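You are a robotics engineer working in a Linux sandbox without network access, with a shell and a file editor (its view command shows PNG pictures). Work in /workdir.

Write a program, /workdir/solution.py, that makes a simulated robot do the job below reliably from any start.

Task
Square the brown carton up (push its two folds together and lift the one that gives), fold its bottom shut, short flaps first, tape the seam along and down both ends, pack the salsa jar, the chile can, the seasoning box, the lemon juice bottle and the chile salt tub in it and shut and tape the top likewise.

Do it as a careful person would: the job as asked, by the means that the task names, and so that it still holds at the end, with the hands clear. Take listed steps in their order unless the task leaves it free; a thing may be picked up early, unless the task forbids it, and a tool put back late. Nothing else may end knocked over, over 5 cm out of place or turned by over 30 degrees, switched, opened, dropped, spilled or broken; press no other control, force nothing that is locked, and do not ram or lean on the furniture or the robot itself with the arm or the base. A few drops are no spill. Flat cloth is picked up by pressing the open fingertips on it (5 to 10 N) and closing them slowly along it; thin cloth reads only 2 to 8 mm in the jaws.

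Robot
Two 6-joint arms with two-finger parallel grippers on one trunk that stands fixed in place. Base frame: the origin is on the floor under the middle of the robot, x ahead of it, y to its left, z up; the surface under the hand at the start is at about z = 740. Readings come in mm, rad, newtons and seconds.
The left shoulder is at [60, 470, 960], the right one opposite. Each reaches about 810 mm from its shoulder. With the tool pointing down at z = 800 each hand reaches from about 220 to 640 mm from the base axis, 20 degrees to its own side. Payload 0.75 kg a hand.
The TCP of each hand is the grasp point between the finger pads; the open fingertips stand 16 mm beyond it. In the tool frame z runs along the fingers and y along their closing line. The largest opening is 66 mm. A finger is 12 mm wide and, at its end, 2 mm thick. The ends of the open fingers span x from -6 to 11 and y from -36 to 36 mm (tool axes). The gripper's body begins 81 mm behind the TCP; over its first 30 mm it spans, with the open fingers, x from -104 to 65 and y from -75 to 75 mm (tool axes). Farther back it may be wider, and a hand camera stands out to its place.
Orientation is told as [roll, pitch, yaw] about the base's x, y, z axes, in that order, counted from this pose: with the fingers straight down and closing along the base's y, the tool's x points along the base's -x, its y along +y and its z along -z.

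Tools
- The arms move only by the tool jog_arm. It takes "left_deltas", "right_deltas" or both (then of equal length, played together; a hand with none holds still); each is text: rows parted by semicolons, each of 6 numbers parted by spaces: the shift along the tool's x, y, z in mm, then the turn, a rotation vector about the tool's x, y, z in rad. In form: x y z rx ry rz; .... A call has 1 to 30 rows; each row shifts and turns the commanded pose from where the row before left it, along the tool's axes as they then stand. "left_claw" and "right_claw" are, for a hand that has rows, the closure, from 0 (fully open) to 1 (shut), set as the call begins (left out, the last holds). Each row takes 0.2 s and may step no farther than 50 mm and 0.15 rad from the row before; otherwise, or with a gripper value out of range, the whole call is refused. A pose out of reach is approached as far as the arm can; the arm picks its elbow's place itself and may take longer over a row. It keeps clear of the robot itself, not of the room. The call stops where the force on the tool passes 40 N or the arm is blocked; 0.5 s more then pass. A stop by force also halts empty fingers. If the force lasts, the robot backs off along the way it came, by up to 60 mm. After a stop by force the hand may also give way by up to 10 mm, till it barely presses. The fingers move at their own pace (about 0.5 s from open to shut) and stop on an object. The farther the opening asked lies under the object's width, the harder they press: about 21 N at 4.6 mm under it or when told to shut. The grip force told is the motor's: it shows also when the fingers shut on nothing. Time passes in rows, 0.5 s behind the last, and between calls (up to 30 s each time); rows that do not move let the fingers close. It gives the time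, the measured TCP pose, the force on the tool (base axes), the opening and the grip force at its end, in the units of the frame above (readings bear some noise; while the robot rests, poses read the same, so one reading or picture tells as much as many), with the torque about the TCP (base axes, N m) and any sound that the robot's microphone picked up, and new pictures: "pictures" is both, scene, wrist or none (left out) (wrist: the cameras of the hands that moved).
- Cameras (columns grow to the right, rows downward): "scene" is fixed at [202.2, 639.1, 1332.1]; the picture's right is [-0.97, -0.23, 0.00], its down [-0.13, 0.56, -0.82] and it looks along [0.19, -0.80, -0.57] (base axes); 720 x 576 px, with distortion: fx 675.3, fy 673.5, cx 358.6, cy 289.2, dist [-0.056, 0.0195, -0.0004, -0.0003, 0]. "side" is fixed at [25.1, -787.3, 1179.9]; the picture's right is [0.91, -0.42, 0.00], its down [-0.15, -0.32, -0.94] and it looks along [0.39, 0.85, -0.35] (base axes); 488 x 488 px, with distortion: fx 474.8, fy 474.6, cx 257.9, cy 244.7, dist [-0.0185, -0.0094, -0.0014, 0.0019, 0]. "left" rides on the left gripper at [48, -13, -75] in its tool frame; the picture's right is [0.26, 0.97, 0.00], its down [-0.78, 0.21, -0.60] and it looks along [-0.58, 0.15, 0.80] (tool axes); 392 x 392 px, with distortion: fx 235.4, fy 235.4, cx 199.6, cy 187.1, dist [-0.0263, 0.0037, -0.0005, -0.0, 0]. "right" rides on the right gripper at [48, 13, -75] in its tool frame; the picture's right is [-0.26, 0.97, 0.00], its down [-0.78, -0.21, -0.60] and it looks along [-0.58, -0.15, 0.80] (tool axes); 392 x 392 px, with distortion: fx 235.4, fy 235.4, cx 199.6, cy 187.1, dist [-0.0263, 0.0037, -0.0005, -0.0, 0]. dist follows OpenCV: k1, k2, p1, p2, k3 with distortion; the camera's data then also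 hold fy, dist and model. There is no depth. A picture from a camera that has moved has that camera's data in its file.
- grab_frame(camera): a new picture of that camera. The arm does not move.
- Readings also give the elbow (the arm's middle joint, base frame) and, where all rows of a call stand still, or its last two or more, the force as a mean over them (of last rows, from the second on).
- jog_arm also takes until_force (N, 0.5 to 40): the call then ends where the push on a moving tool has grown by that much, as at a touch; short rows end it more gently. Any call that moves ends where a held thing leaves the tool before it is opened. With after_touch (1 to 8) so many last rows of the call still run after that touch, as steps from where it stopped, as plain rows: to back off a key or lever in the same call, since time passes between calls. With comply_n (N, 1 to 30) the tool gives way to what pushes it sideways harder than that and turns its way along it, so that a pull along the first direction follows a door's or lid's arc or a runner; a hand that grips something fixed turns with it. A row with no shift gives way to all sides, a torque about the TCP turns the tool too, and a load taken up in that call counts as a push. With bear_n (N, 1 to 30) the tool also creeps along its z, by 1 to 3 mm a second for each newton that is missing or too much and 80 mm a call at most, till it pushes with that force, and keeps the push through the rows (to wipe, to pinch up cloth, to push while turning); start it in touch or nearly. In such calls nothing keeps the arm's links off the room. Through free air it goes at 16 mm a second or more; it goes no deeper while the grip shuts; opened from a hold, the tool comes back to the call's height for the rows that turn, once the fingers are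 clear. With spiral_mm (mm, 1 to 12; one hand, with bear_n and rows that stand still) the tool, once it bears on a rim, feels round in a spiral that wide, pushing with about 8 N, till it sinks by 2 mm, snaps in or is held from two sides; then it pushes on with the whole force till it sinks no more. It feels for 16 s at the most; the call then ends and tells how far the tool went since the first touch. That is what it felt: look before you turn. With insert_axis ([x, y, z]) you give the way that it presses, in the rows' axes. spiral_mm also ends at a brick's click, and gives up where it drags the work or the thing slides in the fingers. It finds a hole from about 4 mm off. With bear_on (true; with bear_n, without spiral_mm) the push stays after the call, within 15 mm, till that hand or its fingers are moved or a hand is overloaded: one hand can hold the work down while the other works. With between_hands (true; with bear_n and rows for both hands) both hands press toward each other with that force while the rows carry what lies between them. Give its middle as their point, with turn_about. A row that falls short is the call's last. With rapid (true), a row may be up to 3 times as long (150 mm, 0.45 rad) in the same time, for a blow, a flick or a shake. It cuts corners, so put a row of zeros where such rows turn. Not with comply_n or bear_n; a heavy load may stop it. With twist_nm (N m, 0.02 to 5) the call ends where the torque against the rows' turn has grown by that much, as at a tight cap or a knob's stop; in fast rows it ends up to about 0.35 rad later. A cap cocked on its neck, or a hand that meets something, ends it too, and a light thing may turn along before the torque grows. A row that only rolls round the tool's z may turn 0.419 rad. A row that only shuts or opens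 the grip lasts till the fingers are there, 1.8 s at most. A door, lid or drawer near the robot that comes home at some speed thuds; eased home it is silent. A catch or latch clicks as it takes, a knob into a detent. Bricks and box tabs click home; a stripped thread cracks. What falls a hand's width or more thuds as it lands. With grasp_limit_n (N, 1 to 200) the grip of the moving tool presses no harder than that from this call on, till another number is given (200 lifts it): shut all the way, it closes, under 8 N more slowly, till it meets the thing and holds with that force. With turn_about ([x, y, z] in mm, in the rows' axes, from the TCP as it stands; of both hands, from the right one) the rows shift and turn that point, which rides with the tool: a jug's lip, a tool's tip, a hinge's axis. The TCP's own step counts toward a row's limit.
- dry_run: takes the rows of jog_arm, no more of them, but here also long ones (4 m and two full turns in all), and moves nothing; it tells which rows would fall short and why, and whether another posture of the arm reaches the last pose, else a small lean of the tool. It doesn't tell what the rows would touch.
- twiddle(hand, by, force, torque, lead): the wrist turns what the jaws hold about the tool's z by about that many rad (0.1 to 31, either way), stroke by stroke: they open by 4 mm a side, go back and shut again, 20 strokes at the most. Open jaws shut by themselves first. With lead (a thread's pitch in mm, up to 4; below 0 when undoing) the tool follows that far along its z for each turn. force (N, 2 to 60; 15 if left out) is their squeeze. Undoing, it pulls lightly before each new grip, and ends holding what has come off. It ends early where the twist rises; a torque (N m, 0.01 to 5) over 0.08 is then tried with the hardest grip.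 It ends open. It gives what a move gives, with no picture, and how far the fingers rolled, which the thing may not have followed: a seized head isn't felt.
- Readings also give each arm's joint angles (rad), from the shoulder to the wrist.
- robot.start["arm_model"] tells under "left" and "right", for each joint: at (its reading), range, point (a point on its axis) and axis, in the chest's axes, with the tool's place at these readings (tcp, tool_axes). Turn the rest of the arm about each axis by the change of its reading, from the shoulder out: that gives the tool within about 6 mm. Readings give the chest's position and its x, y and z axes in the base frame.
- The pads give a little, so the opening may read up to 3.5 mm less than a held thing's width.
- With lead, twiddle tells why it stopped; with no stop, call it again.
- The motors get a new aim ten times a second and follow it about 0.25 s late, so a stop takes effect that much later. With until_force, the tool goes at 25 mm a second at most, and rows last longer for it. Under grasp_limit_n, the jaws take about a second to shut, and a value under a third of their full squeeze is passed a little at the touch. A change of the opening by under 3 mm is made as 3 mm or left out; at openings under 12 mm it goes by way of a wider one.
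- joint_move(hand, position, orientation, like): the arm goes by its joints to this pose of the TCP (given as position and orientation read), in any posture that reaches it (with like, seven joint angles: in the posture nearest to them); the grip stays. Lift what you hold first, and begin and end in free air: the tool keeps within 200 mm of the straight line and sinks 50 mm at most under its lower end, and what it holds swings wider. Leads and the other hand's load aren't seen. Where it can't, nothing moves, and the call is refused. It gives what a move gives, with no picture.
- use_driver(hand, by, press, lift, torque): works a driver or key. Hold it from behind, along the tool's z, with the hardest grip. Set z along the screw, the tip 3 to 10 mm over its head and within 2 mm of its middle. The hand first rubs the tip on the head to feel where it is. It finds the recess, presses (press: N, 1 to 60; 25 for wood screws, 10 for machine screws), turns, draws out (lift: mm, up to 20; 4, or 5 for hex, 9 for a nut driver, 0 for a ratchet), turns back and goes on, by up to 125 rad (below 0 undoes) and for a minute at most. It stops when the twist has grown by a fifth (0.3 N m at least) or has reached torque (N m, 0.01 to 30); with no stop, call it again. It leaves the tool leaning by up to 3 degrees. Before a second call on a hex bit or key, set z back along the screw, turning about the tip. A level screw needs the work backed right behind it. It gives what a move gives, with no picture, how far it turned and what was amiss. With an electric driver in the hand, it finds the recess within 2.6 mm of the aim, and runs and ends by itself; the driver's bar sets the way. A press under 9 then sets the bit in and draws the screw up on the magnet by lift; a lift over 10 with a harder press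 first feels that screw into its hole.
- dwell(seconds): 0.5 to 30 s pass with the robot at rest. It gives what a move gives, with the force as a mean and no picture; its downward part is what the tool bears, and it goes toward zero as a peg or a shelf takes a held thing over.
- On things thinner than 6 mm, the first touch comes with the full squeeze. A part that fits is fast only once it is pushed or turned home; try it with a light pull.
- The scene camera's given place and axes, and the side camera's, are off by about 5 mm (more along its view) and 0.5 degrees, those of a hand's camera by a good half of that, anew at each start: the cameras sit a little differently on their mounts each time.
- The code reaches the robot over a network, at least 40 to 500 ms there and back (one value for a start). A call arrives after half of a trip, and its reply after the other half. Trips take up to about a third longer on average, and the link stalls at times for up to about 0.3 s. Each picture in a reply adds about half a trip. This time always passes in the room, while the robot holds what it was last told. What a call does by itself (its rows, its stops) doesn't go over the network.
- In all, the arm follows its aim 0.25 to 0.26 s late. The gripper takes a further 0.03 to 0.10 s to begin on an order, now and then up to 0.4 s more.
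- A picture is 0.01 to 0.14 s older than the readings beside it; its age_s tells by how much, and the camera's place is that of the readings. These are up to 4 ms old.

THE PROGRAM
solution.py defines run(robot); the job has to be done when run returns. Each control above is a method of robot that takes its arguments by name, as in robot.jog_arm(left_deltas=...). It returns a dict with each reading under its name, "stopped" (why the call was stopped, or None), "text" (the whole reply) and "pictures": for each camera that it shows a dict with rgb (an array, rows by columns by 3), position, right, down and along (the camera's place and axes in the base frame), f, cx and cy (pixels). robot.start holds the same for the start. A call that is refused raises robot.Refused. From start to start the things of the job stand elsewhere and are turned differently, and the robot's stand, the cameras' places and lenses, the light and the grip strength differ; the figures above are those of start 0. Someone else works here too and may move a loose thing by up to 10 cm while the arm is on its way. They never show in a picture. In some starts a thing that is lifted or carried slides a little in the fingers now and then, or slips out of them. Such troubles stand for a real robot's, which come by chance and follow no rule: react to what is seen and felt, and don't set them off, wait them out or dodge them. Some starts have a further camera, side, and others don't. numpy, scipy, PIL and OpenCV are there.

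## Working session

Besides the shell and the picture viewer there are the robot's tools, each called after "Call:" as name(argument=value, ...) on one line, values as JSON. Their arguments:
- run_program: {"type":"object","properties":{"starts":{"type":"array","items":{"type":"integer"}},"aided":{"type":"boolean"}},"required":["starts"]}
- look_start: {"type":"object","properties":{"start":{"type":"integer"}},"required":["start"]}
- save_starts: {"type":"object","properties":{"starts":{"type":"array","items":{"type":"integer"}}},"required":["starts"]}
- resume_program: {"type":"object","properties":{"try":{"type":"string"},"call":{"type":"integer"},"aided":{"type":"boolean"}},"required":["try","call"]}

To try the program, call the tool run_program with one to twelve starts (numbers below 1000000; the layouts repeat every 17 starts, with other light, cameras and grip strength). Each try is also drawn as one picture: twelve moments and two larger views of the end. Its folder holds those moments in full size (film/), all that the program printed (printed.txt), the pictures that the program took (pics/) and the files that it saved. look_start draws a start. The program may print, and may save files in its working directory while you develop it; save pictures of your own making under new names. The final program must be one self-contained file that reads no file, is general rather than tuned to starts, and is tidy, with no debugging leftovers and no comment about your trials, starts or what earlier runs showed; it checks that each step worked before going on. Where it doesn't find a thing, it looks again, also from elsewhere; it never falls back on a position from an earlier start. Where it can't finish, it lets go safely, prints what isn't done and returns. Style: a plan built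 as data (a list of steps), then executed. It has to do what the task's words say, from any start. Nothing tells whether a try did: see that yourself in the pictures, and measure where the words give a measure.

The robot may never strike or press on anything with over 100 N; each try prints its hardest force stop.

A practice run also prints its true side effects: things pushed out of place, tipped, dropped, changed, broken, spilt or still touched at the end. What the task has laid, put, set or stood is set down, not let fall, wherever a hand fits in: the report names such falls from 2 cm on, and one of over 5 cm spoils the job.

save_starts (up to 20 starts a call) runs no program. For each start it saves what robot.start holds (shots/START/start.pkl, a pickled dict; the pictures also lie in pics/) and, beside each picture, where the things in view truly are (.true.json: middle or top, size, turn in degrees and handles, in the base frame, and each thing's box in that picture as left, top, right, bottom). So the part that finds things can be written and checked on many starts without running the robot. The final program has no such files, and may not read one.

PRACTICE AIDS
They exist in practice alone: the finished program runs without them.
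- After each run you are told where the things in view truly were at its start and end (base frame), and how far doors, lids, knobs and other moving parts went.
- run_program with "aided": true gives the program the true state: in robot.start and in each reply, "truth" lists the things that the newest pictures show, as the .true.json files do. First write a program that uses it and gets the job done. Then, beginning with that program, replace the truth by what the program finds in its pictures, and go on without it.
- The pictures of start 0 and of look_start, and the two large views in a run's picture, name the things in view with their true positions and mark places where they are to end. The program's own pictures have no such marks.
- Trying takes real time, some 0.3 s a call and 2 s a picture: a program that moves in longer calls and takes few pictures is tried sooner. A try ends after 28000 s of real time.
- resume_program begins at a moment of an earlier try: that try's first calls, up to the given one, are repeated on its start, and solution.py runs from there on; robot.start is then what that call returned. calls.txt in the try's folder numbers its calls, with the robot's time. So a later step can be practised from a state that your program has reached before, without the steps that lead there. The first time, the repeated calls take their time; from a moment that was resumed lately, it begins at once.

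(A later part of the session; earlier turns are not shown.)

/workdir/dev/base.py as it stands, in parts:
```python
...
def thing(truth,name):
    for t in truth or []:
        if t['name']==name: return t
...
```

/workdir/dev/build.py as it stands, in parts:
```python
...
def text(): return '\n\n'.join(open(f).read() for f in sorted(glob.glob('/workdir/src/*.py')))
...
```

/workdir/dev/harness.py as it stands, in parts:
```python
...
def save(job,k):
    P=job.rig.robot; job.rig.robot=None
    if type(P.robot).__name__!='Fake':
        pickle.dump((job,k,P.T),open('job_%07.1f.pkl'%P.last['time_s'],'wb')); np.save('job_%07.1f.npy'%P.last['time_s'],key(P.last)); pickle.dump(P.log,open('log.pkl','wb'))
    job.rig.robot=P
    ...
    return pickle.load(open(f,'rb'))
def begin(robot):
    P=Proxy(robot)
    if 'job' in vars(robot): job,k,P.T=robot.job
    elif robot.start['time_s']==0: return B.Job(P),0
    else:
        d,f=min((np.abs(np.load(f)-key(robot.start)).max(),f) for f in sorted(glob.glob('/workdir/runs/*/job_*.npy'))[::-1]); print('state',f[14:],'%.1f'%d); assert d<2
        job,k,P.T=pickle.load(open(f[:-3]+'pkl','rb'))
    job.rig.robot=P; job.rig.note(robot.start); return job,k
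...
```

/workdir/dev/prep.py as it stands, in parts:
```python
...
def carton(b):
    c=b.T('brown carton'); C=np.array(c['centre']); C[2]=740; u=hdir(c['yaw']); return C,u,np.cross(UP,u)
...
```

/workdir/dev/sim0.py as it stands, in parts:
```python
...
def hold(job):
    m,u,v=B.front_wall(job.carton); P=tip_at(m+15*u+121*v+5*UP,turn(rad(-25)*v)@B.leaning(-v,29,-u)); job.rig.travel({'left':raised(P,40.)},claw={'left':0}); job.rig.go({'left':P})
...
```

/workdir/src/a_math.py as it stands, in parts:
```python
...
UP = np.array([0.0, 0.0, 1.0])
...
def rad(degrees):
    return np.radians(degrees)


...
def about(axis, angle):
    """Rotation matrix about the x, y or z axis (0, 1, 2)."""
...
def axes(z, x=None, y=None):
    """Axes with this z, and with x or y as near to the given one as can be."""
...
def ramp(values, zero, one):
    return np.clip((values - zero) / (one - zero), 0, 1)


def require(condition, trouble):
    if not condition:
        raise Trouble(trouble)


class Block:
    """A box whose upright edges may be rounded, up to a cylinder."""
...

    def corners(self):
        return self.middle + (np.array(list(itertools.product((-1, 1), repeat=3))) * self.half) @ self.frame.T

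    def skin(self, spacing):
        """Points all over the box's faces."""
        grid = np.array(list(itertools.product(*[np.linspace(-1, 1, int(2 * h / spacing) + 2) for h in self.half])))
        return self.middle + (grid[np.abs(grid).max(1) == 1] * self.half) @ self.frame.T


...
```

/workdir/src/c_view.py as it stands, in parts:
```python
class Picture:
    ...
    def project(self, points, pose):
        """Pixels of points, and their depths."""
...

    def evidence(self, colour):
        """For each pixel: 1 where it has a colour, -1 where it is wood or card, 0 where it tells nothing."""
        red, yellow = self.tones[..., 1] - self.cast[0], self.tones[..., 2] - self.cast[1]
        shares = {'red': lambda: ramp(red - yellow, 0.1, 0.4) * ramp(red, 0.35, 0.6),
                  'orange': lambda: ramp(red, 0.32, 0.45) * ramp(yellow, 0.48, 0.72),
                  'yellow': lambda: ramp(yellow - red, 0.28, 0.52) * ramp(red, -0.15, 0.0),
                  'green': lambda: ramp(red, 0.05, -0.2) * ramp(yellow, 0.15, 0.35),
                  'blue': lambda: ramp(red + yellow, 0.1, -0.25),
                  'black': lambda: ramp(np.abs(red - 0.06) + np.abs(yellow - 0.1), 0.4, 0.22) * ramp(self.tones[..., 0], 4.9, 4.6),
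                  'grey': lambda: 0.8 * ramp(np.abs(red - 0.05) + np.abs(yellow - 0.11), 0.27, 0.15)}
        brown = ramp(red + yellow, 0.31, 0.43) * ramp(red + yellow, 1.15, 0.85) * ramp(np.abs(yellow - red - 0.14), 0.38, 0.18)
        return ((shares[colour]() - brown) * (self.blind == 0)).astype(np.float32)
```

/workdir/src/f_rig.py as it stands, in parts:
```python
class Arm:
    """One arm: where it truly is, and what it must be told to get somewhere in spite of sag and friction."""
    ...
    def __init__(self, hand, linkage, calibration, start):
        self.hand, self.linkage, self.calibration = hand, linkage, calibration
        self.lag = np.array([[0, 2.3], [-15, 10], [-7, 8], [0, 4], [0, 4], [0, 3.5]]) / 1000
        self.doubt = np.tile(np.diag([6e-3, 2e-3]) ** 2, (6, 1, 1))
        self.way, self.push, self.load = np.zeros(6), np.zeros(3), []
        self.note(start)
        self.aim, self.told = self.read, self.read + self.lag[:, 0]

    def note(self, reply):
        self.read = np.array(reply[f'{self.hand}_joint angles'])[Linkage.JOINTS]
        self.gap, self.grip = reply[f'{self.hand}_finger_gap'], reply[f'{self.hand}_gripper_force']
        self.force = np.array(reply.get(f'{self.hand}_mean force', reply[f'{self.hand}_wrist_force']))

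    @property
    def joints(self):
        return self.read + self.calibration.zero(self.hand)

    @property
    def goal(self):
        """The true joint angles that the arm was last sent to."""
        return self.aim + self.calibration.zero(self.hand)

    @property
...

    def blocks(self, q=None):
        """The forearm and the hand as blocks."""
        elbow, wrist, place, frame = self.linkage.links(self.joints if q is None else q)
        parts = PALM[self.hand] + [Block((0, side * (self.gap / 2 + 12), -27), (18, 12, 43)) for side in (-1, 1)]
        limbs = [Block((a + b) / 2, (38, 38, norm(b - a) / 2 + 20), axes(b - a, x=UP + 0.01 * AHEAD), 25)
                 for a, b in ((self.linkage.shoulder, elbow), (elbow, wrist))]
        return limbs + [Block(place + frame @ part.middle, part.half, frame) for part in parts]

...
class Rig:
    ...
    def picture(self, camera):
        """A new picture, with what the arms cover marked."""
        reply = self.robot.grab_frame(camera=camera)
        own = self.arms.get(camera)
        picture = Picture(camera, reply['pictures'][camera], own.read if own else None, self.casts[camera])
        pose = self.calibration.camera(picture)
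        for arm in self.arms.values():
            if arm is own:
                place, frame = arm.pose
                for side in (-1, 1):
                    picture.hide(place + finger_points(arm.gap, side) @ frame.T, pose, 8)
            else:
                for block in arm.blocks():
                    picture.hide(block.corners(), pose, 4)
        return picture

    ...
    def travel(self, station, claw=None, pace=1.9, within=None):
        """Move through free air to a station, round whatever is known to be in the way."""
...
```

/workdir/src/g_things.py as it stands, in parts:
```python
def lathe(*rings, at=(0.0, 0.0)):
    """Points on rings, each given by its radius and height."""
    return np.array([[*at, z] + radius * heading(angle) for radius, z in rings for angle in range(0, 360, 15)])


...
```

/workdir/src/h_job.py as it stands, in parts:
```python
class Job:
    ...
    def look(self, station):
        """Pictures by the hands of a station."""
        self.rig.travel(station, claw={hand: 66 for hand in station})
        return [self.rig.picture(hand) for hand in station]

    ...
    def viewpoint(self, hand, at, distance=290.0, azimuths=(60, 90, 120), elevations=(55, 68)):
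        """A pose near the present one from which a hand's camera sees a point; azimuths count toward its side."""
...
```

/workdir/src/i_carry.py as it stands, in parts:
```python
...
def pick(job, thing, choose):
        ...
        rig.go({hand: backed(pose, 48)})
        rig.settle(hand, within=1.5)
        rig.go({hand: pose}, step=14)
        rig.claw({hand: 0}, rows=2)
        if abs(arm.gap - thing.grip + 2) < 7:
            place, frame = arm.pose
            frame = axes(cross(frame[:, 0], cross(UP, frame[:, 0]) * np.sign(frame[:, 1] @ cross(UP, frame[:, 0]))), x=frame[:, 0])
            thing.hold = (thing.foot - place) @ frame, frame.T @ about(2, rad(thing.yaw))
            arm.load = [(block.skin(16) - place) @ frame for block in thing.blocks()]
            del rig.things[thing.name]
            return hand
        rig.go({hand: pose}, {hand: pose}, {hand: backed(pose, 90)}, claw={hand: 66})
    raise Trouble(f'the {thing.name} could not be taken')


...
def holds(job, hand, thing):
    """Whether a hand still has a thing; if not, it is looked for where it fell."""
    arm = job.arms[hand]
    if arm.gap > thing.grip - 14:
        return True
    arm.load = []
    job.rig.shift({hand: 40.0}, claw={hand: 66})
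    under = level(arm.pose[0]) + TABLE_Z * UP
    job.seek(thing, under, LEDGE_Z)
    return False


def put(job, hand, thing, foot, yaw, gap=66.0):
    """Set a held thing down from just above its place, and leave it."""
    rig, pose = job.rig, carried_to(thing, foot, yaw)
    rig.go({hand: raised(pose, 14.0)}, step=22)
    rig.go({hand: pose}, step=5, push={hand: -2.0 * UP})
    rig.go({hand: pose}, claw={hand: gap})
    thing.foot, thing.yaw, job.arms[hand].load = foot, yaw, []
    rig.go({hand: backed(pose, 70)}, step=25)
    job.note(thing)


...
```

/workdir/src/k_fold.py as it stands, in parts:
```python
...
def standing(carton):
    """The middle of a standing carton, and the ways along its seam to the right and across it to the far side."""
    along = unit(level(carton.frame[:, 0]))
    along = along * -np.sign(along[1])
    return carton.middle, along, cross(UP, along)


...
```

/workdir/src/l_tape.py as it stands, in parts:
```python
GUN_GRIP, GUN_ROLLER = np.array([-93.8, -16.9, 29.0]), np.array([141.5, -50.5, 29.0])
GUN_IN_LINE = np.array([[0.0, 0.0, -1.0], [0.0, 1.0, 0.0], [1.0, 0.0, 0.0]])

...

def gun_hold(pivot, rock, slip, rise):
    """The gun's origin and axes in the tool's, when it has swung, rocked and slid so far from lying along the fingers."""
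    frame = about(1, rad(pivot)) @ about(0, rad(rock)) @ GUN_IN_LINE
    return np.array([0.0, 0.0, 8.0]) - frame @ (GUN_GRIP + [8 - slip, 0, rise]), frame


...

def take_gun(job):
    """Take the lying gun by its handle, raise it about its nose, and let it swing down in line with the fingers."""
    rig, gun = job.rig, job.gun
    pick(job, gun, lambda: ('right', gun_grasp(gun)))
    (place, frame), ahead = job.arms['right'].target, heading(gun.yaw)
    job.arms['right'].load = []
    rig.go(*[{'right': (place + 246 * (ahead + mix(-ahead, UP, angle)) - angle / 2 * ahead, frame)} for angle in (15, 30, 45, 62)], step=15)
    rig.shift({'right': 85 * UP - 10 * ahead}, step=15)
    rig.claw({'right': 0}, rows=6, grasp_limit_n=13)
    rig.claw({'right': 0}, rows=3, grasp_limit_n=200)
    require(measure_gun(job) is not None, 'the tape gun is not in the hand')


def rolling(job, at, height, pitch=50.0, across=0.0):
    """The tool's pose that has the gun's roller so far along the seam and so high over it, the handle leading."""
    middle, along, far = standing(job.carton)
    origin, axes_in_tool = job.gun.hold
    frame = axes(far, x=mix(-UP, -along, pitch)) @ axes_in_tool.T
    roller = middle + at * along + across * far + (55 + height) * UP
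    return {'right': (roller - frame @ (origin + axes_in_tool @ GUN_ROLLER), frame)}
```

Call:
resume_program(try="081_start7", call=209, aided=true)

```text
start 7: the program ran to its end; ended at 443 s after 57 calls; force stops 0; side effects: kit gun is still touched; kit salsa is still touched; kit chiles is still touched; kit mix is still touched; kit juice is still touched; picture: runs/083_start7/film.png
truly, at the start (base frame, mm): brown carton middle [315.0, 75.0, 742.0], turned -90.0 degrees; salsa jar middle [417.0, 287.0, 778.0], turned 28.0 degrees; brown carton inside top [268.0, 75.0, 813.0], turned -90.0 degrees; chile can middle [499.0, 32.0, 770.0], turned 83.0 degrees; seasoning box middle [526.0, 219.0, 779.0], turned 67.0 degrees; lemon juice bottle middle [474.0, -83.0, 782.0], turned -48.0 degrees; chile salt tub middle [490.0, -160.0, 781.0], turned -90.0 degrees; brown carton back wall middle [315.0, -65.0, 751.0], turned to 178.0 degrees (shut 90.0, open 0.0); brown carton back top flap middle [404.0, -65.0, 751.0], turned to 0.0 degrees (shut 90.0, open 0.0); brown carton back bottom flap middle [226.0, -65.0, 751.0], turned to 0.0 degrees (shut 90.0, open 0.0); red tape gun middle [356.0, -283.0, 769.0], turned 5.0 degrees; brown carton front top flap middle [404.0, 75.0, 742.0], turned to 0.0 degrees (shut 90.0, open 0.0); brown carton left wall middle [315.0, 110.0, 748.0], turned to 2.0 degrees (shut 90.0, open 0.0); brown carton left top flap middle [400.0, 110.0, 748.0], turned to 0.0 degrees (shut 90.0, open 0.0); brown carton front bottom flap middle [226.0, 75.0, 742.0], turned to 0.0 degrees (shut 90.0, open 0.0); brown carton left bottom flap middle [230.0, 110.0, 748.0], turned to 0.0 degrees (shut 90.0, open 0.0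)
truly, at the end (base frame, mm): brown carton middle [236.0, -39.0, 864.0], turned -91.0 degrees; salsa jar middle [111.0, 298.0, 871.0], turned -92.0 degrees; brown carton inside top [307.0, -40.0, 911.0], turned -91.0 degrees; chile can middle [26.0, -190.0, 863.0], turned 22.0 degrees; seasoning box middle [111.0, 191.0, 872.0], turned 97.0 degrees; lemon juice bottle middle [114.0, -189.0, 875.0], turned 102.0 degrees; chile salt tub middle [490.0, -160.0, 781.0], turned -90.0 degrees; brown carton left bottom flap middle [307.0, 28.0, 911.0], turned to 92.8 degrees (shut 90.0, open 0.0); brown carton front bottom flap middle [264.0, -39.0, 938.0], turned to 53.2 degrees (shut 90.0, open 0.0); brown carton back bottom flap middle [350.0, -47.0, 938.0], turned to 53.3 degrees (shut 90.0, open 0.0); brown carton left wall middle [309.0, 64.0, 864.0], turned to 87.2 degrees (shut 90.0, open 0.0); red tape gun middle [308.0, -297.0, 1075.0], turned 81.0 degrees; brown carton back wall middle [379.0, -48.0, 864.0], turned to 92.8 degrees (shut 90.0, open 0.0); brown carton right bottom flap middle [308.0, -114.0, 911.0], turned to 92.9 degrees (shut 90.0, open 0.0); brown carton left top flap middle [309.0, 64.0, 779.0], turned to 0.4 degrees (shut 90.0, open 0.0); brown carton right wall middle [305.0, -150.0, 864.0], turned to 87.2 degrees (shut 90.0, open 0.0)
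truly, parts that move: brown carton back wall turns from 90 (shut) to 0 (open) degrees: 178 at the start, 92.6 to 178 on the way, 92.8 at the end; brown carton back top flap turns from 90 (shut) to 0 (open) degrees: 0 at the start, 0 to 1.2 on the way, 1.2 at the end; brown carton back bottom flap turns from 90 (shut) to 0 (open) degrees: 0 at the start, 0 to 90.4 on the way, 53.3 at the end; brown carton front top flap turns from 90 (shut) to 0 (open) degrees: 0 at the start, -1.4 to 0 on the way, -1.4 at the end; brown carton left wall turns from 90 (shut) to 0 (open) degrees: 2 at the start, 2 to 87.4 on the way, 87.2 at the end; brown carton left top flap turns from 90 (shut) to 0 (open) degrees: 0 at the start, 0 to 0.4 on the way, 0.4 at the end; brown carton front bottom flap turns from 90 (shut) to 0 (open) degrees: 0 at the start, 0 to 90.4 on the way, 53.2 at the end; brown carton left bottom flap turns from 90 (shut) to 0 (open) degrees: 0 at the start, 0 to 92.8 on the way, 92.8 at the end
state 081_start7/job_00354.0.npy 0.0
up t=375 bel 290,34,-107 true 292,50,-97 n0 M 308,-44,864 y-91 48 48 d -4,3,1 F 5,3,-5 g21.7 
[ 7.8 -1.3 22.2 -9.8]
[  9.5  -1.3  23.5 -11. ]
over t=380 bel 158,-6,80 true 171,13,83 n-47 M 308,-44,864 y-91 48 48 d -2,4,5 F 7,-0,1 g21.7 
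   belief C 227,-45,864 y-92 up [ 0. -1.  0.] a=89 BB=90 FB=90 LB=91 RB=92
[ 7.8 -0.  23.4 -8.8]
a t=393 bel 14,5,43 true 28,16,49 n-48 M 310,-44,864 y-91 90 90 d 0,-1,-1 F -6,-4,-10 g21.7 
down t=398 bel 7,1,6 true 19,14,12 n-50 M 310,-44,864 y-91 90 90 d -1,-0,-1 F 1,1,3 g21.7 
u60 t=402 bel 58,1,7 true 71,13,11 n-50 M 310,-44,864 y-91 90 90 d 0,-0,-2 F 8,5,1 g21.7 
u100 t=405 bel 97,2,7 true 110,16,11 n-50 M 310,-44,864 y-91 90 90 d 0,-0,-1 F 7,2,1 g21.7 
u120 t=407 bel 118,3,5 true 131,16,9 n-50 M 310,-44,864 y-91 90 90 d -0,-0,-1 F -6,3,-10 g21.7 
z11 t=409 bel 121,3,-10 true 133,16,-4 n-50 M 310,-44,864 y-91 90 90 d -1,0,-0 F -0,-1,2 g21.7 
z22 t=412 bel 114,4,-22 true 126,16,-18 n-50 M 310,-44,864 y-91 90 90 d -1,2,1 F -1,-2,0 g21.7 
z36 t=415 bel 111,5,-36 true 125,16,-32 n-49 M 310,-44,864 y-91 90 90 d -2,1,0 F 3,-1,-0 g21.7 
z55 t=417 bel 113,1,-55 true 124,14,-49 n-50 M 310,-44,864 y-91 90 90 d -0,1,-0 F -0,0,1 g21.7 
n40 t=421 bel 111,4,-54 true 124,17,-47 n-40 M 310,-44,864 y-91 90 90 d -2,2,-0 F -6,-3,-8 g21.7 
n30 t=425 bel 112,1,-56 true 127,12,-49 n-28 M 310,-44,864 y-91 90 90 d -1,2,1 F -5,-5,-10 g21.8 
n20 t=428 bel 111,-0,-54 true 138,10,-46 n-16 M 310,-44,864 y-91 90 90 d -1,2,-0 F -6,-7,-9 g22.4 
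o140 t=432 bel 139,-3,-50 true 164,7,-47 n-26 M 310,-44,864 y-91 90 90 d 1,1,1 F 9,5,0 g22.4 
o175 t=435 bel 173,-3,-27 true 198,9,-24 n-26 M 310,-44,864 y-91 90 90 d 1,1,-2 F 2,2,-9 g22.4 
o215 t=438 bel 212,1,3 true 240,12,6 n-25 M 310,-44,864 y-91 90 90 d 0,-1,-2 F -5,2,-12 g22.3 
free t=441 bel 212,1,4 true 236,15,7 n-26 M 308,-44,864 y-91 53 53 d 0,-1,-3 F -4,1,-9 g22.3 
side t=441 bel 212,1,4 true 236,15,7 n-26 M 308,-44,864 y-91 53 53 d 0,-1,-3 F -4,1,-9 g22.3
```

```bash
cd /workdir && cat src/g_things.py; cat src/e_fit.py | sed -n 1,177p; ls runs/083_start7/pics | head -40
```

```text
def lathe(*rings, at=(0.0, 0.0)):
    """Points on rings, each given by its radius and height."""
    return np.array([[*at, z] + radius * heading(angle) for radius, z in rings for angle in range(0, 360, 15)])


class Thing:
    """A loose thing: coloured convex parts, listed from the lowest up, and blocks to keep clear of."""

    def __init__(self, name, parts, solids, grip, period=0, mark=0):
        self.name, self.parts, self.solids, self.grip, self.period, self.mark = name, parts, solids, grip, period, mark
        self.height = max(solid.middle[2] + solid.half[2] for solid in solids)
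        self.foot, self.yaw = None, 0.0

    def blocks(self, foot=None, yaw=None):
        foot, frame = self.foot if foot is None else foot, about(2, rad(self.yaw if yaw is None else yaw))
        return [Block(foot + frame @ solid.middle, solid.half, frame, solid.rounding) for solid in self.solids]

    def match(self, views, foot, yaw, reach, step):
        """The best place within reach of a guess, how well the colours fit there (up to 1) and how much was seen."""
        offsets = np.arange(-reach, reach + 0.01, step)
        shifts = np.stack(np.meshgrid(offsets, offsets, [0.0], indexing='ij'), -1)[:, :, 0]
        parts = [foot + points @ about(2, rad(yaw)).T for _, points in self.parts]
        middle, total, seen = np.vstack(parts).mean(0), np.zeros(shifts.shape[:2]), 0.0
        for picture, pose, evidence in views:
            pixels, depth = picture.project(np.vstack(parts), pose)
            if depth.min() < 70 or not picture.shows(pixels, depth, 0).any():
                continue
            moves = picture.project(middle + shifts, pose)[0] - picture.project(middle, pose)[0]
            pad = int(min(np.abs(moves).max(), 150)) + 2
            low = np.maximum(np.floor(pixels.min(0)).astype(int) - 1, -pad)
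            size = np.minimum(np.ceil(pixels.max(0)).astype(int) + 2, picture.size + pad) - low
            labels = np.zeros(size[::-1] * 2, np.uint8)
            for k, points in enumerate(parts):
                outline = np.rint(((picture.project(points, pose)[0] - low) * 2 + 0.5) * 16).astype(np.int32)
                cv2.fillConvexPoly(labels, cv2.convexHull(outline), k + 1, shift=4)
            weight, fits = depth.mean() / picture.focal[0], 0
            for k, colour in ((k, colour) for k, (colour, _) in enumerate(self.parts) if colour):
                mask = cv2.resize((labels == k + 1).astype(np.float32), None, fx=0.5, fy=0.5, interpolation=cv2.INTER_AREA)
                fits = fits + cv2.matchTemplate(cut(evidence[colour], low - pad, size + 2 * pad), mask, cv2.TM_CCORR)
                seen += weight * (mask * cut(evidence['open'], low, size)).sum()
            total += weight * picture.sample(fits, moves + pad)
        best = np.unravel_index(total.argmax(), total.shape)
        return foot + shifts[best], total[best] / (seen + 250), seen

    def refine(self, views, foot, yaw, swing):
        """Place, yaw and score near a guess."""
        for reach, step, turns in ((30, 2.0, np.arange(-swing, swing + 1, 15)), (8, 1.0, (-8, -4, 0, 4, 8)), (3, 0.5, (-2, -1, 0, 1, 2))):
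            found = [(*self.match(views, foot, yaw + by, reach, step), yaw + by) for by in (turns if self.period else [0])]
            foot, score, _, yaw = max(found, key=lambda one: one[1])
            if score < 0.15:
                break
        return foot, yaw, score

    def guesses(self, views, floor):
        """Places where the colour of the marking part shows."""
        (colour, points), places = self.parts[self.mark], []
        middle = (points.min(0) + points.max(0)) / 2
        for picture, pose, evidence in views:
            mask = cv2.morphologyEx((evidence[colour] > 0.5).astype(np.uint8), cv2.MORPH_CLOSE, np.ones((5, 5), np.uint8))
            _, _, stats, centres = cv2.connectedComponentsWithStats(mask)
            for area, centre in zip(stats[1:, 4], centres[1:]):
                ray = picture.rays(centre, pose)[0]
                distance = (floor + middle[2] - pose[0][2]) / min(ray[2], -0.1)
                place, area = pose[0] + ray * distance - middle, area * (distance / picture.focal[0]) ** 2
                if 200 < area < 14000 and -100 < place[0] < 740 and abs(place[1]) < 480:
                    places.append(level(place) + floor * UP)
        places.sort(key=lambda place: -sum(norm(place - other) < 25 for other in places))
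        return [place for k, place in enumerate(places) if all(norm(place - other) > 18 for other in places[:k])][:16]

    def find(self, views, floor=TABLE_Z, near=None, taken=(), enough=0.4):
        """Look for the thing in pictures, each with its pose, outside the blocks taken; tells whether it was found."""
        colours = {colour for colour, _ in self.parts if colour}
        views = [(picture, pose, {'open': np.float32(picture.blind == 0), **{colour: picture.evidence(colour) for colour in colours}})
                 for picture, pose in views]
        found = [] if near is None else [self.refine(views, near, self.yaw, 0)]
        if not found or found[0][2] < enough + 0.15:
            found += [self.refine(views, place, 0.0, min(self.period / 2, 45 if self.period == 360 else 90))
                      for place in self.guesses(views, floor) if near is None or norm(place - near) < 150]
        found = [one for one in found if all(block.distance(one[0] + 20 * UP) > 8 for block in taken)]
        foot, yaw, self.score = max(found, key=lambda one: one[2], default=(None, 0, 0))
        if self.score > enough:
            self.foot, self.yaw = foot, yaw
        return self.score > enough


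def cut(image, low, size):
    """A window of an image, with zeros beyond its borders."""
    return cv2.warpAffine(image, np.float32([[1, 0, -low[0]], [0, 1, -low[1]]]), (int(size[0]), int(size[1])), flags=cv2.INTER_NEAREST)


def can(radius, height, at=(0.0, 0.0)):
    return Block((*at, height / 2), (radius, radius, height / 2), rounding=radius)


def groceries():
    box = Block((0, 0, 39), (38, 17, 39))
    return [
        Thing('salsa jar', [('red', lathe((26, 1), (28, 6), (28, 56), (25, 66))), ('yellow', lathe((25.5, 66), (25.5, 76)))], [can(28, 76)], 56),
        Thing('chile can', [('green', lathe((27, 1), (27, 59))), ('grey', lathe((27, 59), (27, 60)))], [can(27, 60)], 54),
        Thing('seasoning box', [('blue', box.corners())], [box], 34, 180),
        Thing('lemon juice bottle', [('yellow', lathe((20, 0), (21, 4), (21, 55), (10, 68))), ('green', lathe((9.5, 68), (9.5, 84)))], [can(21, 84)], 42),
        Thing('chile salt tub', [('orange', lathe((20.5, 0), (20.5, 67))), ('black', lathe((21.5, 67), (21.5, 82)))], [can(21.5, 82)], 43)]


def tape_gun():
    """The tape gun lying on its side; its x runs from the handle to the roller."""
    handle = Block((-89, -17, 29), (64, 10, 15))
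    roll = (36.0, 8.5)
    parts = [('red', handle.corners()), (None, lathe((54, 5), (54, 53), at=roll)), ('red', lathe((38, 53), (38, 54), at=roll))]
    return Thing('tape gun', parts, [handle, can(54, 58, roll), Block((115, -35, 28), (40, 30, 28))], 20, 360, 2)
class Calibration:
    """What the readings are off by: each joint's zero and each camera's seat."""
    SLOTS = {'left': slice(0, 12), 'right': slice(12, 24), 'scene': slice(24, 30), 'side': slice(30, 36)}
    SPREAD = np.array(([0.04] * 6 + [3.0] * 3 + [0.006] * 3) * 2 + ([6.0] * 3 + [0.009] * 3) * 2)

    def __init__(self, linkages):
        self.linkages = linkages
        self.value, self.weight = np.zeros(36), np.diag(self.SPREAD ** -2)

    def zero(self, hand):
        return self.value[self.SLOTS[hand]][:6]

    def camera(self, picture, value=None):
        """Where a picture was truly taken from."""
        value = (self.value if value is None else value)[self.SLOTS[picture.camera]]
        place, frame = picture.told
        if picture.joints is not None:
            read, true = (self.linkages[picture.camera].pose(picture.joints + k * value[:6]) for k in (0, 1))
            swing = true[1] @ read[1].T
            place, frame = true[0] + swing @ (place - read[0]), swing @ frame
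        return shifted((place, frame), value[-6:])

    def effect(self, picture):
        """How a camera moves, in its own axes, with each of the values."""
        pose, effect = self.camera(picture), np.zeros((6, 36))
        for k in range(36)[self.SLOTS[picture.camera]]:
            step = self.SPREAD[k] * 1e-3
            other = self.camera(picture, self.value + step * np.eye(36)[k])
            effect[:, k] = np.r_[(other[0] - pose[0]) @ pose[1], turn_of(pose[1].T @ other[1])] / step
        return effect


class Fit:
    """The carton, and with it the calibration, fitted to the edges in some pictures.

    `spread` names what is free of the carton, with how far it may be off. Each picture has a small slip of its own.
    """
    SLIP = np.array([0.8] * 3 + [0.003] * 3)
    NUDGE = np.array([0.05] * 3 + [1e-4] * 3)

    def __init__(self, calibration, pictures, carton, spread):
        self.calibration, self.pictures, self.carton, self.spread = calibration, pictures, carton, spread
        self.moved, self.value = np.zeros(len(spread)), calibration.value.copy()
        self.slips = np.zeros((len(pictures), 6))
        self.effects = [calibration.effect(picture) for picture in pictures]
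        self.scores, self.counts, self.weight = np.zeros(len(pictures)), np.zeros(len(pictures)), None

    def pose(self, k):
        return shifted(self.calibration.camera(self.pictures[k], self.value), self.slips[k])

    def across(self, outline, points, pose):
        """How far points lie from an outline's own, in pixels along its normals."""
        return ((outline.picture.project(points, pose)[0] - outline.pixels) * outline.normal).sum(1)

    def camera_slopes(self, outline, plates, pose):
        points = outline.points(plates)
        return np.column_stack([self.across(outline, points, shifted(pose, step))
                                for step in np.diag(self.NUDGE)]) / self.NUDGE

    def swivel(self, k, limit):
        """Turn one camera by up to so much (rad), to where the most edges fit."""
        plates, pose = self.carton.plates(), self.pose(k)
        outline = Outline(self.pictures[k], pose, plates)
        if len(outline.pixels) < 20:
            return
        reach = int(limit * self.pictures[k].focal[0] * 1.5) + 2
        score = cv2.GaussianBlur(outline.response(reach)[0], (5, 1), 1.2)
        steps = np.linspace(-limit, limit, 29)
        turns = np.array(list(itertools.product(steps, steps, steps[::2])))
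        shifts = np.rint(turns @ self.camera_slopes(outline, plates, pose)[:, 3:].T).astype(int)
        fits = score[np.arange(len(score)), np.clip(shifts + reach, 0, 2 * reach)].mean(1)
        self.slips[k, 3:] += turns[fits.argmax()]

    def step(self, sigma, looseness=1.0):
        """One round: find the edges within about sigma pixels and move everything toward them."""
        free, views = len(self.spread), len(self.pictures)
        size = free + 36 + 6 * views
        slack = np.outer(np.broadcast_to(looseness, views), self.SLIP).ravel()
        weight = np.diag(np.r_[np.array(list(self.spread.values()), float) ** -2, np.zeros(36), slack ** -2])
        weight[free:free + 36, free:free + 36] = self.calibration.weight
        pull = -weight @ np.r_[self.moved, self.value - self.calibration.value, self.slips.ravel()]
        plates = self.carton.plates()
        others = [self.carton.changed({name: 0.1}).plates() for name in self.spread]
        for k, picture in enumerate(self.pictures):
            pose = self.pose(k)
            outline = Outline(picture, pose, plates)
            self.counts[k] = len(outline.pixels)
            if self.counts[k] < 8:
                continue
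            found, sure = outline.match(sigma)
            sure = sure / (1 + (found / sigma) ** 2)
            slopes, camera = np.zeros((len(found), size)), self.camera_slopes(outline, plates, pose)
            for i, other in enumerate(others):
                slopes[:, i] = self.across(outline, outline.points(other), pose) / 0.1
            slopes[:, free:free + 36] = camera @ self.effects[k]
            slopes[:, free + 36 + 6 * k:free + 42 + 6 * k] = camera
            weight += slopes.T @ (slopes * sure[:, None]) / 4
            pull += slopes.T @ (sure * found) / 4
            self.scores[k] = sure.mean()
        change = np.linalg.solve(weight, pull)
        self.carton = self.carton.changed(dict(zip(self.spread, change)))
        self.moved += change[:free]
        self.value += change[free:free + 36]
        self.slips += change[free + 36:].reshape(views, 6)
        self.weight = weight

    def refine(self, sigmas=(3, 2, 1.5, 1.2, 1.2)):
        for sigma in sigmas:
            self.step(sigma)
        return self

    def score(self):
        return float(self.scores @ self.counts / max(self.counts.sum(), 1))

    def doubt(self):
        return dict(zip(self.spread, np.sqrt(np.diag(np.linalg.inv(self.weight)))))

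    def keep(self):
        """Let the calibration keep what these pictures show."""
        free = len(self.spread)
        self.calibration.value = self.value.copy()
        self.calibration.weight = np.linalg.inv(np.linalg.inv(self.weight)[free:free + 36, free:free + 36])

    def from_afar(self):
        """Fit with cameras that may be some degrees off; those that fit a wrong edge count less and less."""
        hands = np.array([picture.joints is not None for picture in self.pictures])
        for k in range(len(hands)):
            self.swivel(k, 0.11 if hands[k] else 0.035)
        for sigma in (4, 3, 2, 2, 1.5):
            self.step(sigma, 20.0)
        for floor in (10, 6, 4, 2, 2, 1):
            self.step(1.5, np.hypot(floor, np.linalg.norm(self.slips / self.SLIP, axis=1) / 1.5))
        self.slips[np.linalg.norm(self.slips / self.SLIP, axis=1) > 4] = 0
        return self.refine((4, 3, 2, 1.5, 1.2, 1.2))


def search_scores(picture, pose, carton, xs, ys, yaws):
    """How well the carton's edges fit a picture when it is shifted and turned: sums and counts, by yaw, x and y."""
    plates = carton.plates()
    outline = Outline(picture, pose, plates, 22.0, whole=True)
    reach = 0.6 * (xs[1] - xs[0]) * picture.focal[0] / norm(carton.middle - pose[0])
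    maps, local = picture.edge_maps(int(np.clip(round(reach), 1, 6))), outline.points(plates) - carton.middle
    shifts = np.array([(x, y, 0) for x in xs for y in ys], np.float32)[:, None]
    sums, counts = [], []
    for yaw in yaws:
        points, along = (v @ about(2, rad(yaw)).T for v in (local, outline.along))
        points = points + carton.middle
        tangent = picture.project(points + along, pose)[0] - picture.project(points, pose)[0]
        way = np.rint(np.arctan2(tangent[:, 1], tangent[:, 0]) * 8 / np.pi).astype(int) % 8
        pixels, depth = picture.project(points + shifts, pose)
        seen, at = picture.shows(pixels, depth), np.clip(pixels + 0.5, 0, picture.size - 1).astype(int)
        sums.append((maps[way, at[..., 1], at[..., 0]] * seen).sum(1))
        counts.append(seen.sum(1))
    return (np.array(v).reshape(len(yaws), len(xs), len(ys)) for v in (sums, counts))


def search(views, carton, reach, swing, step=6.0):
    """The carton moved to where its edges best fit some pictures (each with its pose), and how well they do."""
    xs, ys = (np.arange(-r, r + 0.1, step) for r in np.broadcast_to(reach, 2))
    yaws = np.arange(-swing, swing + 0.1, step / 2)
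    sums, counts = np.sum([list(search_scores(*view, carton, xs, ys, yaws)) for view in views], axis=0)
    scores = sums / (counts + 25)
    k, i, j = np.unravel_index(scores.argmax(), scores.shape)
    return carton.changed({'x': xs[i], 'y': ys[j], 'yaw': yaws[k]}), float(scores.max())


def scan(views, carton, name, angles):
    """The carton with one of its angles set to the value whose edges best fit some pictures."""
    def fit(angle):
        plates, total = carton.set({name: angle}).plates(), 0.0
        for view in views:
            outline = Outline(*view, plates, 14.0)
            if len(outline.pixels):
                moving = outline.index == 4 + FLAPS.index(name) if name in FLAPS else True
                total += ((outline.response(2)[0].max(1) - 0.45) * moving).sum()
        return total
    return carton.set({name: max(angles, key=fit)})
254_right.json
254_right.png
263_right.json
263_right.png
264_scene.json
264_scene.png
265_right.json
265_right.png
267_right.json
267_right.png
268_scene.json
268_scene.png
270_left.json
270_left.png
276_right.json
276_right.png
277_scene.json
277_scene.png
280_scene.json
280_scene.png
282_scene.json
282_scene.png
284_scene.json
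284_scene.png
286_scene.json
286_scene.png
288_scene.json
288_scene.png
290_scene.json
290_scene.png
292_scene.json
292_scene.png
294_scene.json
294_scene.png
296_scene.json
296_scene.png
298_scene.json
298_scene.png
300_scene.json
300_scene.png
```

```bash
cd /workdir && cat > dev/mm.py <<'E'
"""mm.py cols width file... -> /tmp/m.png"""
import sys
from PIL import Image,ImageDraw
c,w=int(sys.argv[1]),int(sys.argv[2]); I=[Image.open(f).convert('RGB') for f in sys.argv[3:]]
I=[i.resize((w,int(w*i.size[1]/i.size[0])),Image.LANCZOS) for i in I]; h=max(i.size[1] for i in I)
M=Image.new('RGB',(w*c,h*((len(I)+c-1)//c)))
for k,i in enumerate(I): ImageDraw.Draw(i).text((3,3),sys.argv[3+k].split('/')[-1],fill=(0,255,255)); M.paste(i,(w*(k%c),h*(k//c)))
M.save('/tmp/m.png')
E
P=runs/083_start7/pics; python3 dev/mm.py 3 520 $P/267_right.png $P/270_left.png $P/268_scene.png $P/280_scene.png $P/292_scene.png runs/083_start7/side.png
```

```text
(no output)
```

View /tmp/m.png

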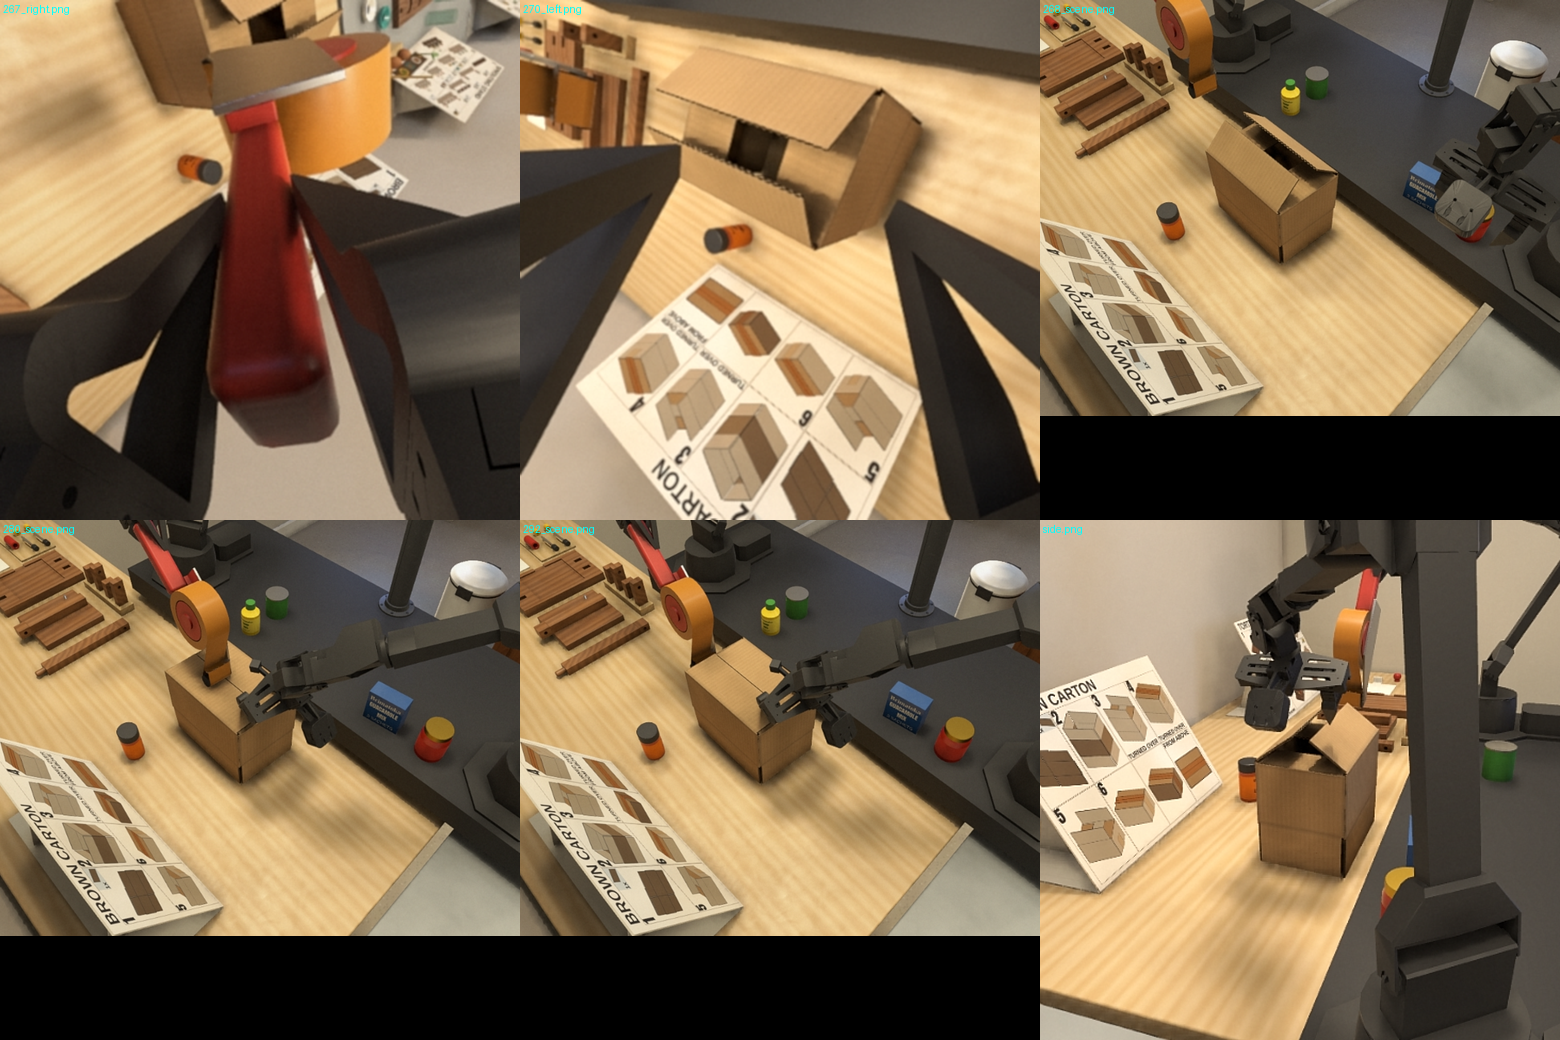

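```bash
cd /workdir
python3 - <<'E'
import re
s=open('src/l_tape.py').read()
a=s.index('def gun_hold'); b=s.index('def take_gun')
new='''def gun_hold(pivot, rock, slip, twist=0.0, x=0.0, y=0.0):
    """The gun's origin and axes in the tool's, when it has swung, rocked and slid so far from lying along the fingers."""
    frame = about(1, rad(pivot)) @ about(0, rad(rock)) @ about(2, rad(twist)) @ GUN_IN_LINE
    return np.array([x, y, 8.0]) - frame @ (GUN_GRIP + [8 - slip, 0, 0]), frame


def carry_gun(job, values):
    job.gun.seat, job.gun.hold = np.array(values, float), gun_hold(*values)
    origin, frame = job.gun.hold
    job.arms['right'].carry([Block(origin + frame @ solid.middle, solid.half, frame, solid.rounding) for solid in job.gun.solids])


def measure_gun(job, pictures):
    """See from its red and orange parts how the gun sits in the fingers."""
    place, frame = job.arms['right'].pose
    parts = [('red', Block((-65, -17, 29), (40, 9, 14)).corners()), ('orange', lathe((54, 5), (54, 53), at=GUN_ROLL)),
             ('orange', np.vstack([lathe((12, 5), (12, 53), at=GUN_ROLLER[:2]), [(108, -10, 5), (108, -10, 53)]])),
             ('red', lathe((38, 54), at=GUN_ROLL))]
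    views = []
    for picture, pose in job.views(pictures):
        shares = {colour: picture.share(colour) for colour in ('red', 'orange')}
        other = (1 - np.maximum(*shares.values())) * (picture.blind == 0)
        facing = (pose[0] - place) @ frame @ job.gun.hold[1][:, 2] > 60
        views.append((picture, pose, parts[:3 + int(facing)], {colour: row_sums(share - other) for colour, share in shares.items()}))

    def misfit(values):
        origin, axes_in_tool = gun_hold(*values)
        total = 25 * np.sum(((values - GUN_SEAT) / [12, 6, 14, 2, 4, 3]) ** 2)
        for picture, pose, shown, sums in views:
            for colour, points in shown:
                pixels = picture.project(place + (origin + points @ axes_in_tool.T) @ frame.T, pose)[0]
                total -= sum_within(sums[colour], pixels)
        return total

    best = job.gun.seat
    for size in (6.0, 2.0):
        found = minimize(misfit, best, method='Nelder-Mead', options={
            'initial_simplex': best + np.vstack([np.zeros(6), size * np.eye(6)]), 'xatol': 0.1, 'fatol': 2, 'maxfev': 400})
        best = found.x
    carry_gun(job, best)
    return -found.fun / len(views)


def sight_gun(job, angles=None):
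    """Hold the gun over the carton and look at both."""
    rig = job.rig
    rig.travel(rolling(job, 95, 85), pace=0.8)
    at = job.carton.middle + 110 * UP + 50 * standing(job.carton)[1]
    pictures = [job.look({'left': job.viewpoint('left', at, 300, azimuths, (35, 48))})[0] for azimuths in ((105, 120), (48, 60))]
    require(measure_gun(job, pictures) > 2500, 'the tape gun is not in the hand')
    return pictures


'''
s=s[:a]+new+s[b:]
s=s.replace("GUN_IN_LINE = np","GUN_ROLL, GUN_SEAT = (36.0, 8.5), np.array([3.0, 3.0, 15.0, 0.0, 0.0, 0.0])\nGUN_IN_LINE = np")
s=s.replace("    require(measure_gun(job) is not None, 'the tape gun is not in the hand')\n","    require(job.arms['right'].gap > 12, 'the tape gun is not in the hand')\n    carry_gun(job, GUN_SEAT)\n")
s=s.replace("job.arms['right'].load = []","job.arms['right'].carry([])")
open('src/l_tape.py','w').write(s)

s=open('src/c_view.py').read()
a=s.index("    def evidence")
s=s[:a]+'''    def share(self, colour):
        """For each pixel, how surely it has a colour (0 to 1)."""
        red, yellow = self.tones[..., 1] - self.cast[0], self.tones[..., 2] - self.cast[1]
        shares = {'red': lambda: ramp(red - yellow, 0.1, 0.4) * ramp(red, 0.35, 0.6),
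                  'orange': lambda: ramp(red, 0.32, 0.45) * ramp(yellow, 0.48, 0.72),
                  'yellow': lambda: ramp(yellow - red, 0.28, 0.52) * ramp(red, -0.15, 0.0),
                  'green': lambda: ramp(red, 0.05, -0.2) * ramp(yellow, 0.15, 0.35),
                  'blue': lambda: ramp(red + yellow, 0.1, -0.25),
                  'black': lambda: ramp(np.abs(red - 0.06) + np.abs(yellow - 0.1), 0.4, 0.22) * ramp(self.tones[..., 0], 4.9, 4.6),
                  'grey': lambda: 0.8 * ramp(np.abs(red - 0.05) + np.abs(yellow - 0.11), 0.27, 0.15),
                  'brown': lambda: ramp(red + yellow, 0.31, 0.43) * ramp(red + yellow, 1.15, 0.85)
                  * ramp(np.abs(yellow - red - 0.14), 0.38, 0.18)}
        return shares[colour]()

    def evidence(self, colour):
        """For each pixel: 1 where it has a colour, -1 where it is wood or card, 0 where it tells nothing."""
        return ((self.share(colour) - self.share('brown')) * (self.blind == 0)).astype(np.float32)


def row_sums(image):
    return np.cumsum(np.pad(image, 1), axis=1, dtype=np.float32)


def sum_within(sums, pixels):
    """The sum of an image, given by its row sums, over the convex hull of some pixels."""
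    hull = cv2.convexHull(np.clip(pixels, -400, 1200).astype(np.float32))[:, 0]
    sides = np.roll(hull, -1, axis=0) - hull
    points = (hull[:, None] + sides[:, None] * ((np.arange(12) + 0.5) / 12)[:, None] + [0.5, 1]).astype(np.float32)
    return float(cv2.remap(sums, points[..., 0], points[..., 1], cv2.INTER_LINEAR, borderMode=cv2.BORDER_REPLICATE).mean(1) @ sides[:, 1])
'''
open('src/c_view.py','w').write(s)

s=open('src/f_rig.py').read()
s=s.replace("        self.way, self.push, self.load = np.zeros(6), np.zeros(3), []\n","        self.way, self.push = np.zeros(6), np.zeros(3)\n        self.carry([])\n")
s=s.replace("    @property\n    def joints(self):",'''    def carry(self, blocks):
        """Note what the hand holds, as blocks in the tool's axes."""
        self.cargo, self.load = blocks, [block.skin(15) for block in blocks]

    @property
    def joints(self):''')
s=s.replace('''    def blocks(self, q=None):
        """The forearm and the hand as blocks."""''','''    def blocks(self, q=None, laden=True):
        """The arm, the hand and what it holds as blocks."""''')
s=s.replace("return limbs + [Block(place + frame @ part.middle, part.half, frame) for part in parts]","return limbs + [part.moved(place, frame) for part in parts + self.cargo * laden]")
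s=s.replace("for block in arm.blocks():\n                    picture.hide","for block in arm.blocks(laden=False):\n                    picture.hide")
open('src/f_rig.py','w').write(s)
s=open('src/a_math.py').read()
s=s.replace("    def corners(self):",'''    def moved(self, place, frame):
        return Block(place + frame @ self.middle, self.half, frame @ self.frame, self.rounding)

    def corners(self):''')
open('src/a_math.py','w').write(s)
s=open('src/l_tape.py').read()
s=s.replace('''    origin, frame = job.gun.hold
    job.arms['right'].carry([Block(origin + frame @ solid.middle, solid.half, frame, solid.rounding) for solid in job.gun.solids])''','''    job.arms['right'].carry([solid.moved(*job.gun.hold) for solid in job.gun.solids])''')
open('src/l_tape.py','w').write(s)
s=open('src/g_things.py').read()
s=s.replace("return [Block(foot + frame @ solid.middle, solid.half, frame, solid.rounding) for solid in self.solids]","return [solid.moved(foot, frame) for solid in self.solids]")
open('src/g_things.py','w').write(s)
s=open('src/i_carry.py').read()
s=s.replace("arm.load = [(block.skin(16) - place) @ frame for block in thing.blocks()]","arm.carry([solid.moved(*thing.hold) for solid in thing.solids])")
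s=s.replace("arm.load = []","arm.carry([])")
s=s.replace("    thing.foot, thing.yaw, job.arms[hand].load = foot, yaw, []\n","    thing.foot, thing.yaw = foot, yaw\n    job.arms[hand].carry([])\n")
open('src/i_carry.py','w').write(s)
s=open('dev/harness.py').read()
s=s.replace("def begin(robot):","B.Arm.cargo=[]\ndef begin(robot):")
open('dev/harness.py','w').write(s)
E
cat dev/try.py dev/fk.py; grep -n "jog_arm" runs/083_start7/calls.txt | sed -n '/^21[0-9]\|^22[0-9]/p' | cut -c1-60
```

```text
"""kinematic dry run of solution.py from a saved job: python3 dev/try.py RUN [TIME]"""
exec(open('/workdir/dev/fk.py').read())
sys.path.insert(0,'/workdir'); os.chdir('/tmp')
run=sys.argv[1]; J=load(run,float(sys.argv[2]) if len(sys.argv)>2 else None); n=int(glob.glob(f'/workdir/runs/{run}*')[0].split('start')[1])
import solution
if hasattr(B,'Job') and hasattr(B.Job,'observe'): B.Job.observe=lambda s,*a,**k:None
solution.run(Fake(n,J))
"""kinematic stand-in for checking reach and routes"""
import sys; sys.path.insert(0,'/workdir/dev')
from harness import *
class Fake:
    fake=1
    class Refused(Exception): pass
    def __init__(s,n,job=None):
        s.start=pickle.load(open(f'/workdir/shots/{n%17}/start.pkl','rb')); s.r=dict(s.start); s.K={h:Linkage(h,s.start) for h in HANDS}
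        s.q={h:np.array(s.r[h+'_joint angles'])[Linkage.JOINTS] for h in HANDS}; s.sag=np.array([0,-15,-7,0,0,0])/1e3
        if job:
            s.job=job; s.q={h:a.read for h,a in job[0].arms.items()}
            for h,a in job[0].arms.items(): s.r[h+'_joint angles']=list(np.insert(a.read,2,0)); s.r[h+'_finger_gap']=a.gap; a.told=a.read+s.sag
            s.start=dict(s.r)
    def jog_arm(s,**k):
        for h in HANDS:
            if h+'_deltas' in k:
                q=s.q[h]+s.sag; P=s.K[h].pose(q); rows=k[h+'_deltas'].split(';'); m=3 if k.get('rapid') else 1
                for row in rows:
                    v=np.array(row.split(),float); assert norm(v[:3])<=50*m and norm(v[3:])<=.15*m; P=shifted(P,v); q=s.K[h].nearest(P,q)
                s.q[h]=q-s.sag; s.r[h+'_joint angles']=list(np.insert(s.q[h],2,0))
                if h+'_claw' in k: s.r[h+'_finger_gap']=66*(1-k[h+'_claw'])
        s.r['time_s']+=.2*len(rows)+.7; return dict(s.r)
    def joint_move(s,**k): return dict(s.r)
    def dwell(s,seconds): s.r['time_s']+=seconds; return dict(s.r)
    def grab_frame(s,camera): s.r['time_s']+=.4; return dict(pictures=s.r['pictures'])
210:210 356.1 s jog_arm
211:211 358.8 s jog_arm
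213:213 360.5 s jog_arm
214:214 362.2 s jog_arm
215:215 364.0 s jog_arm
216:216 368.8 s jog_arm
217:217 370.9 s jog_arm
218:218 373.0 s jog_arm
219:219 374.6 s jog_arm
223:223 379.7 s jog_arm
226:226 383.0 s jog_arm
228:228 386.3 s jog_arm
229:229 387.9 s jog_arm
```

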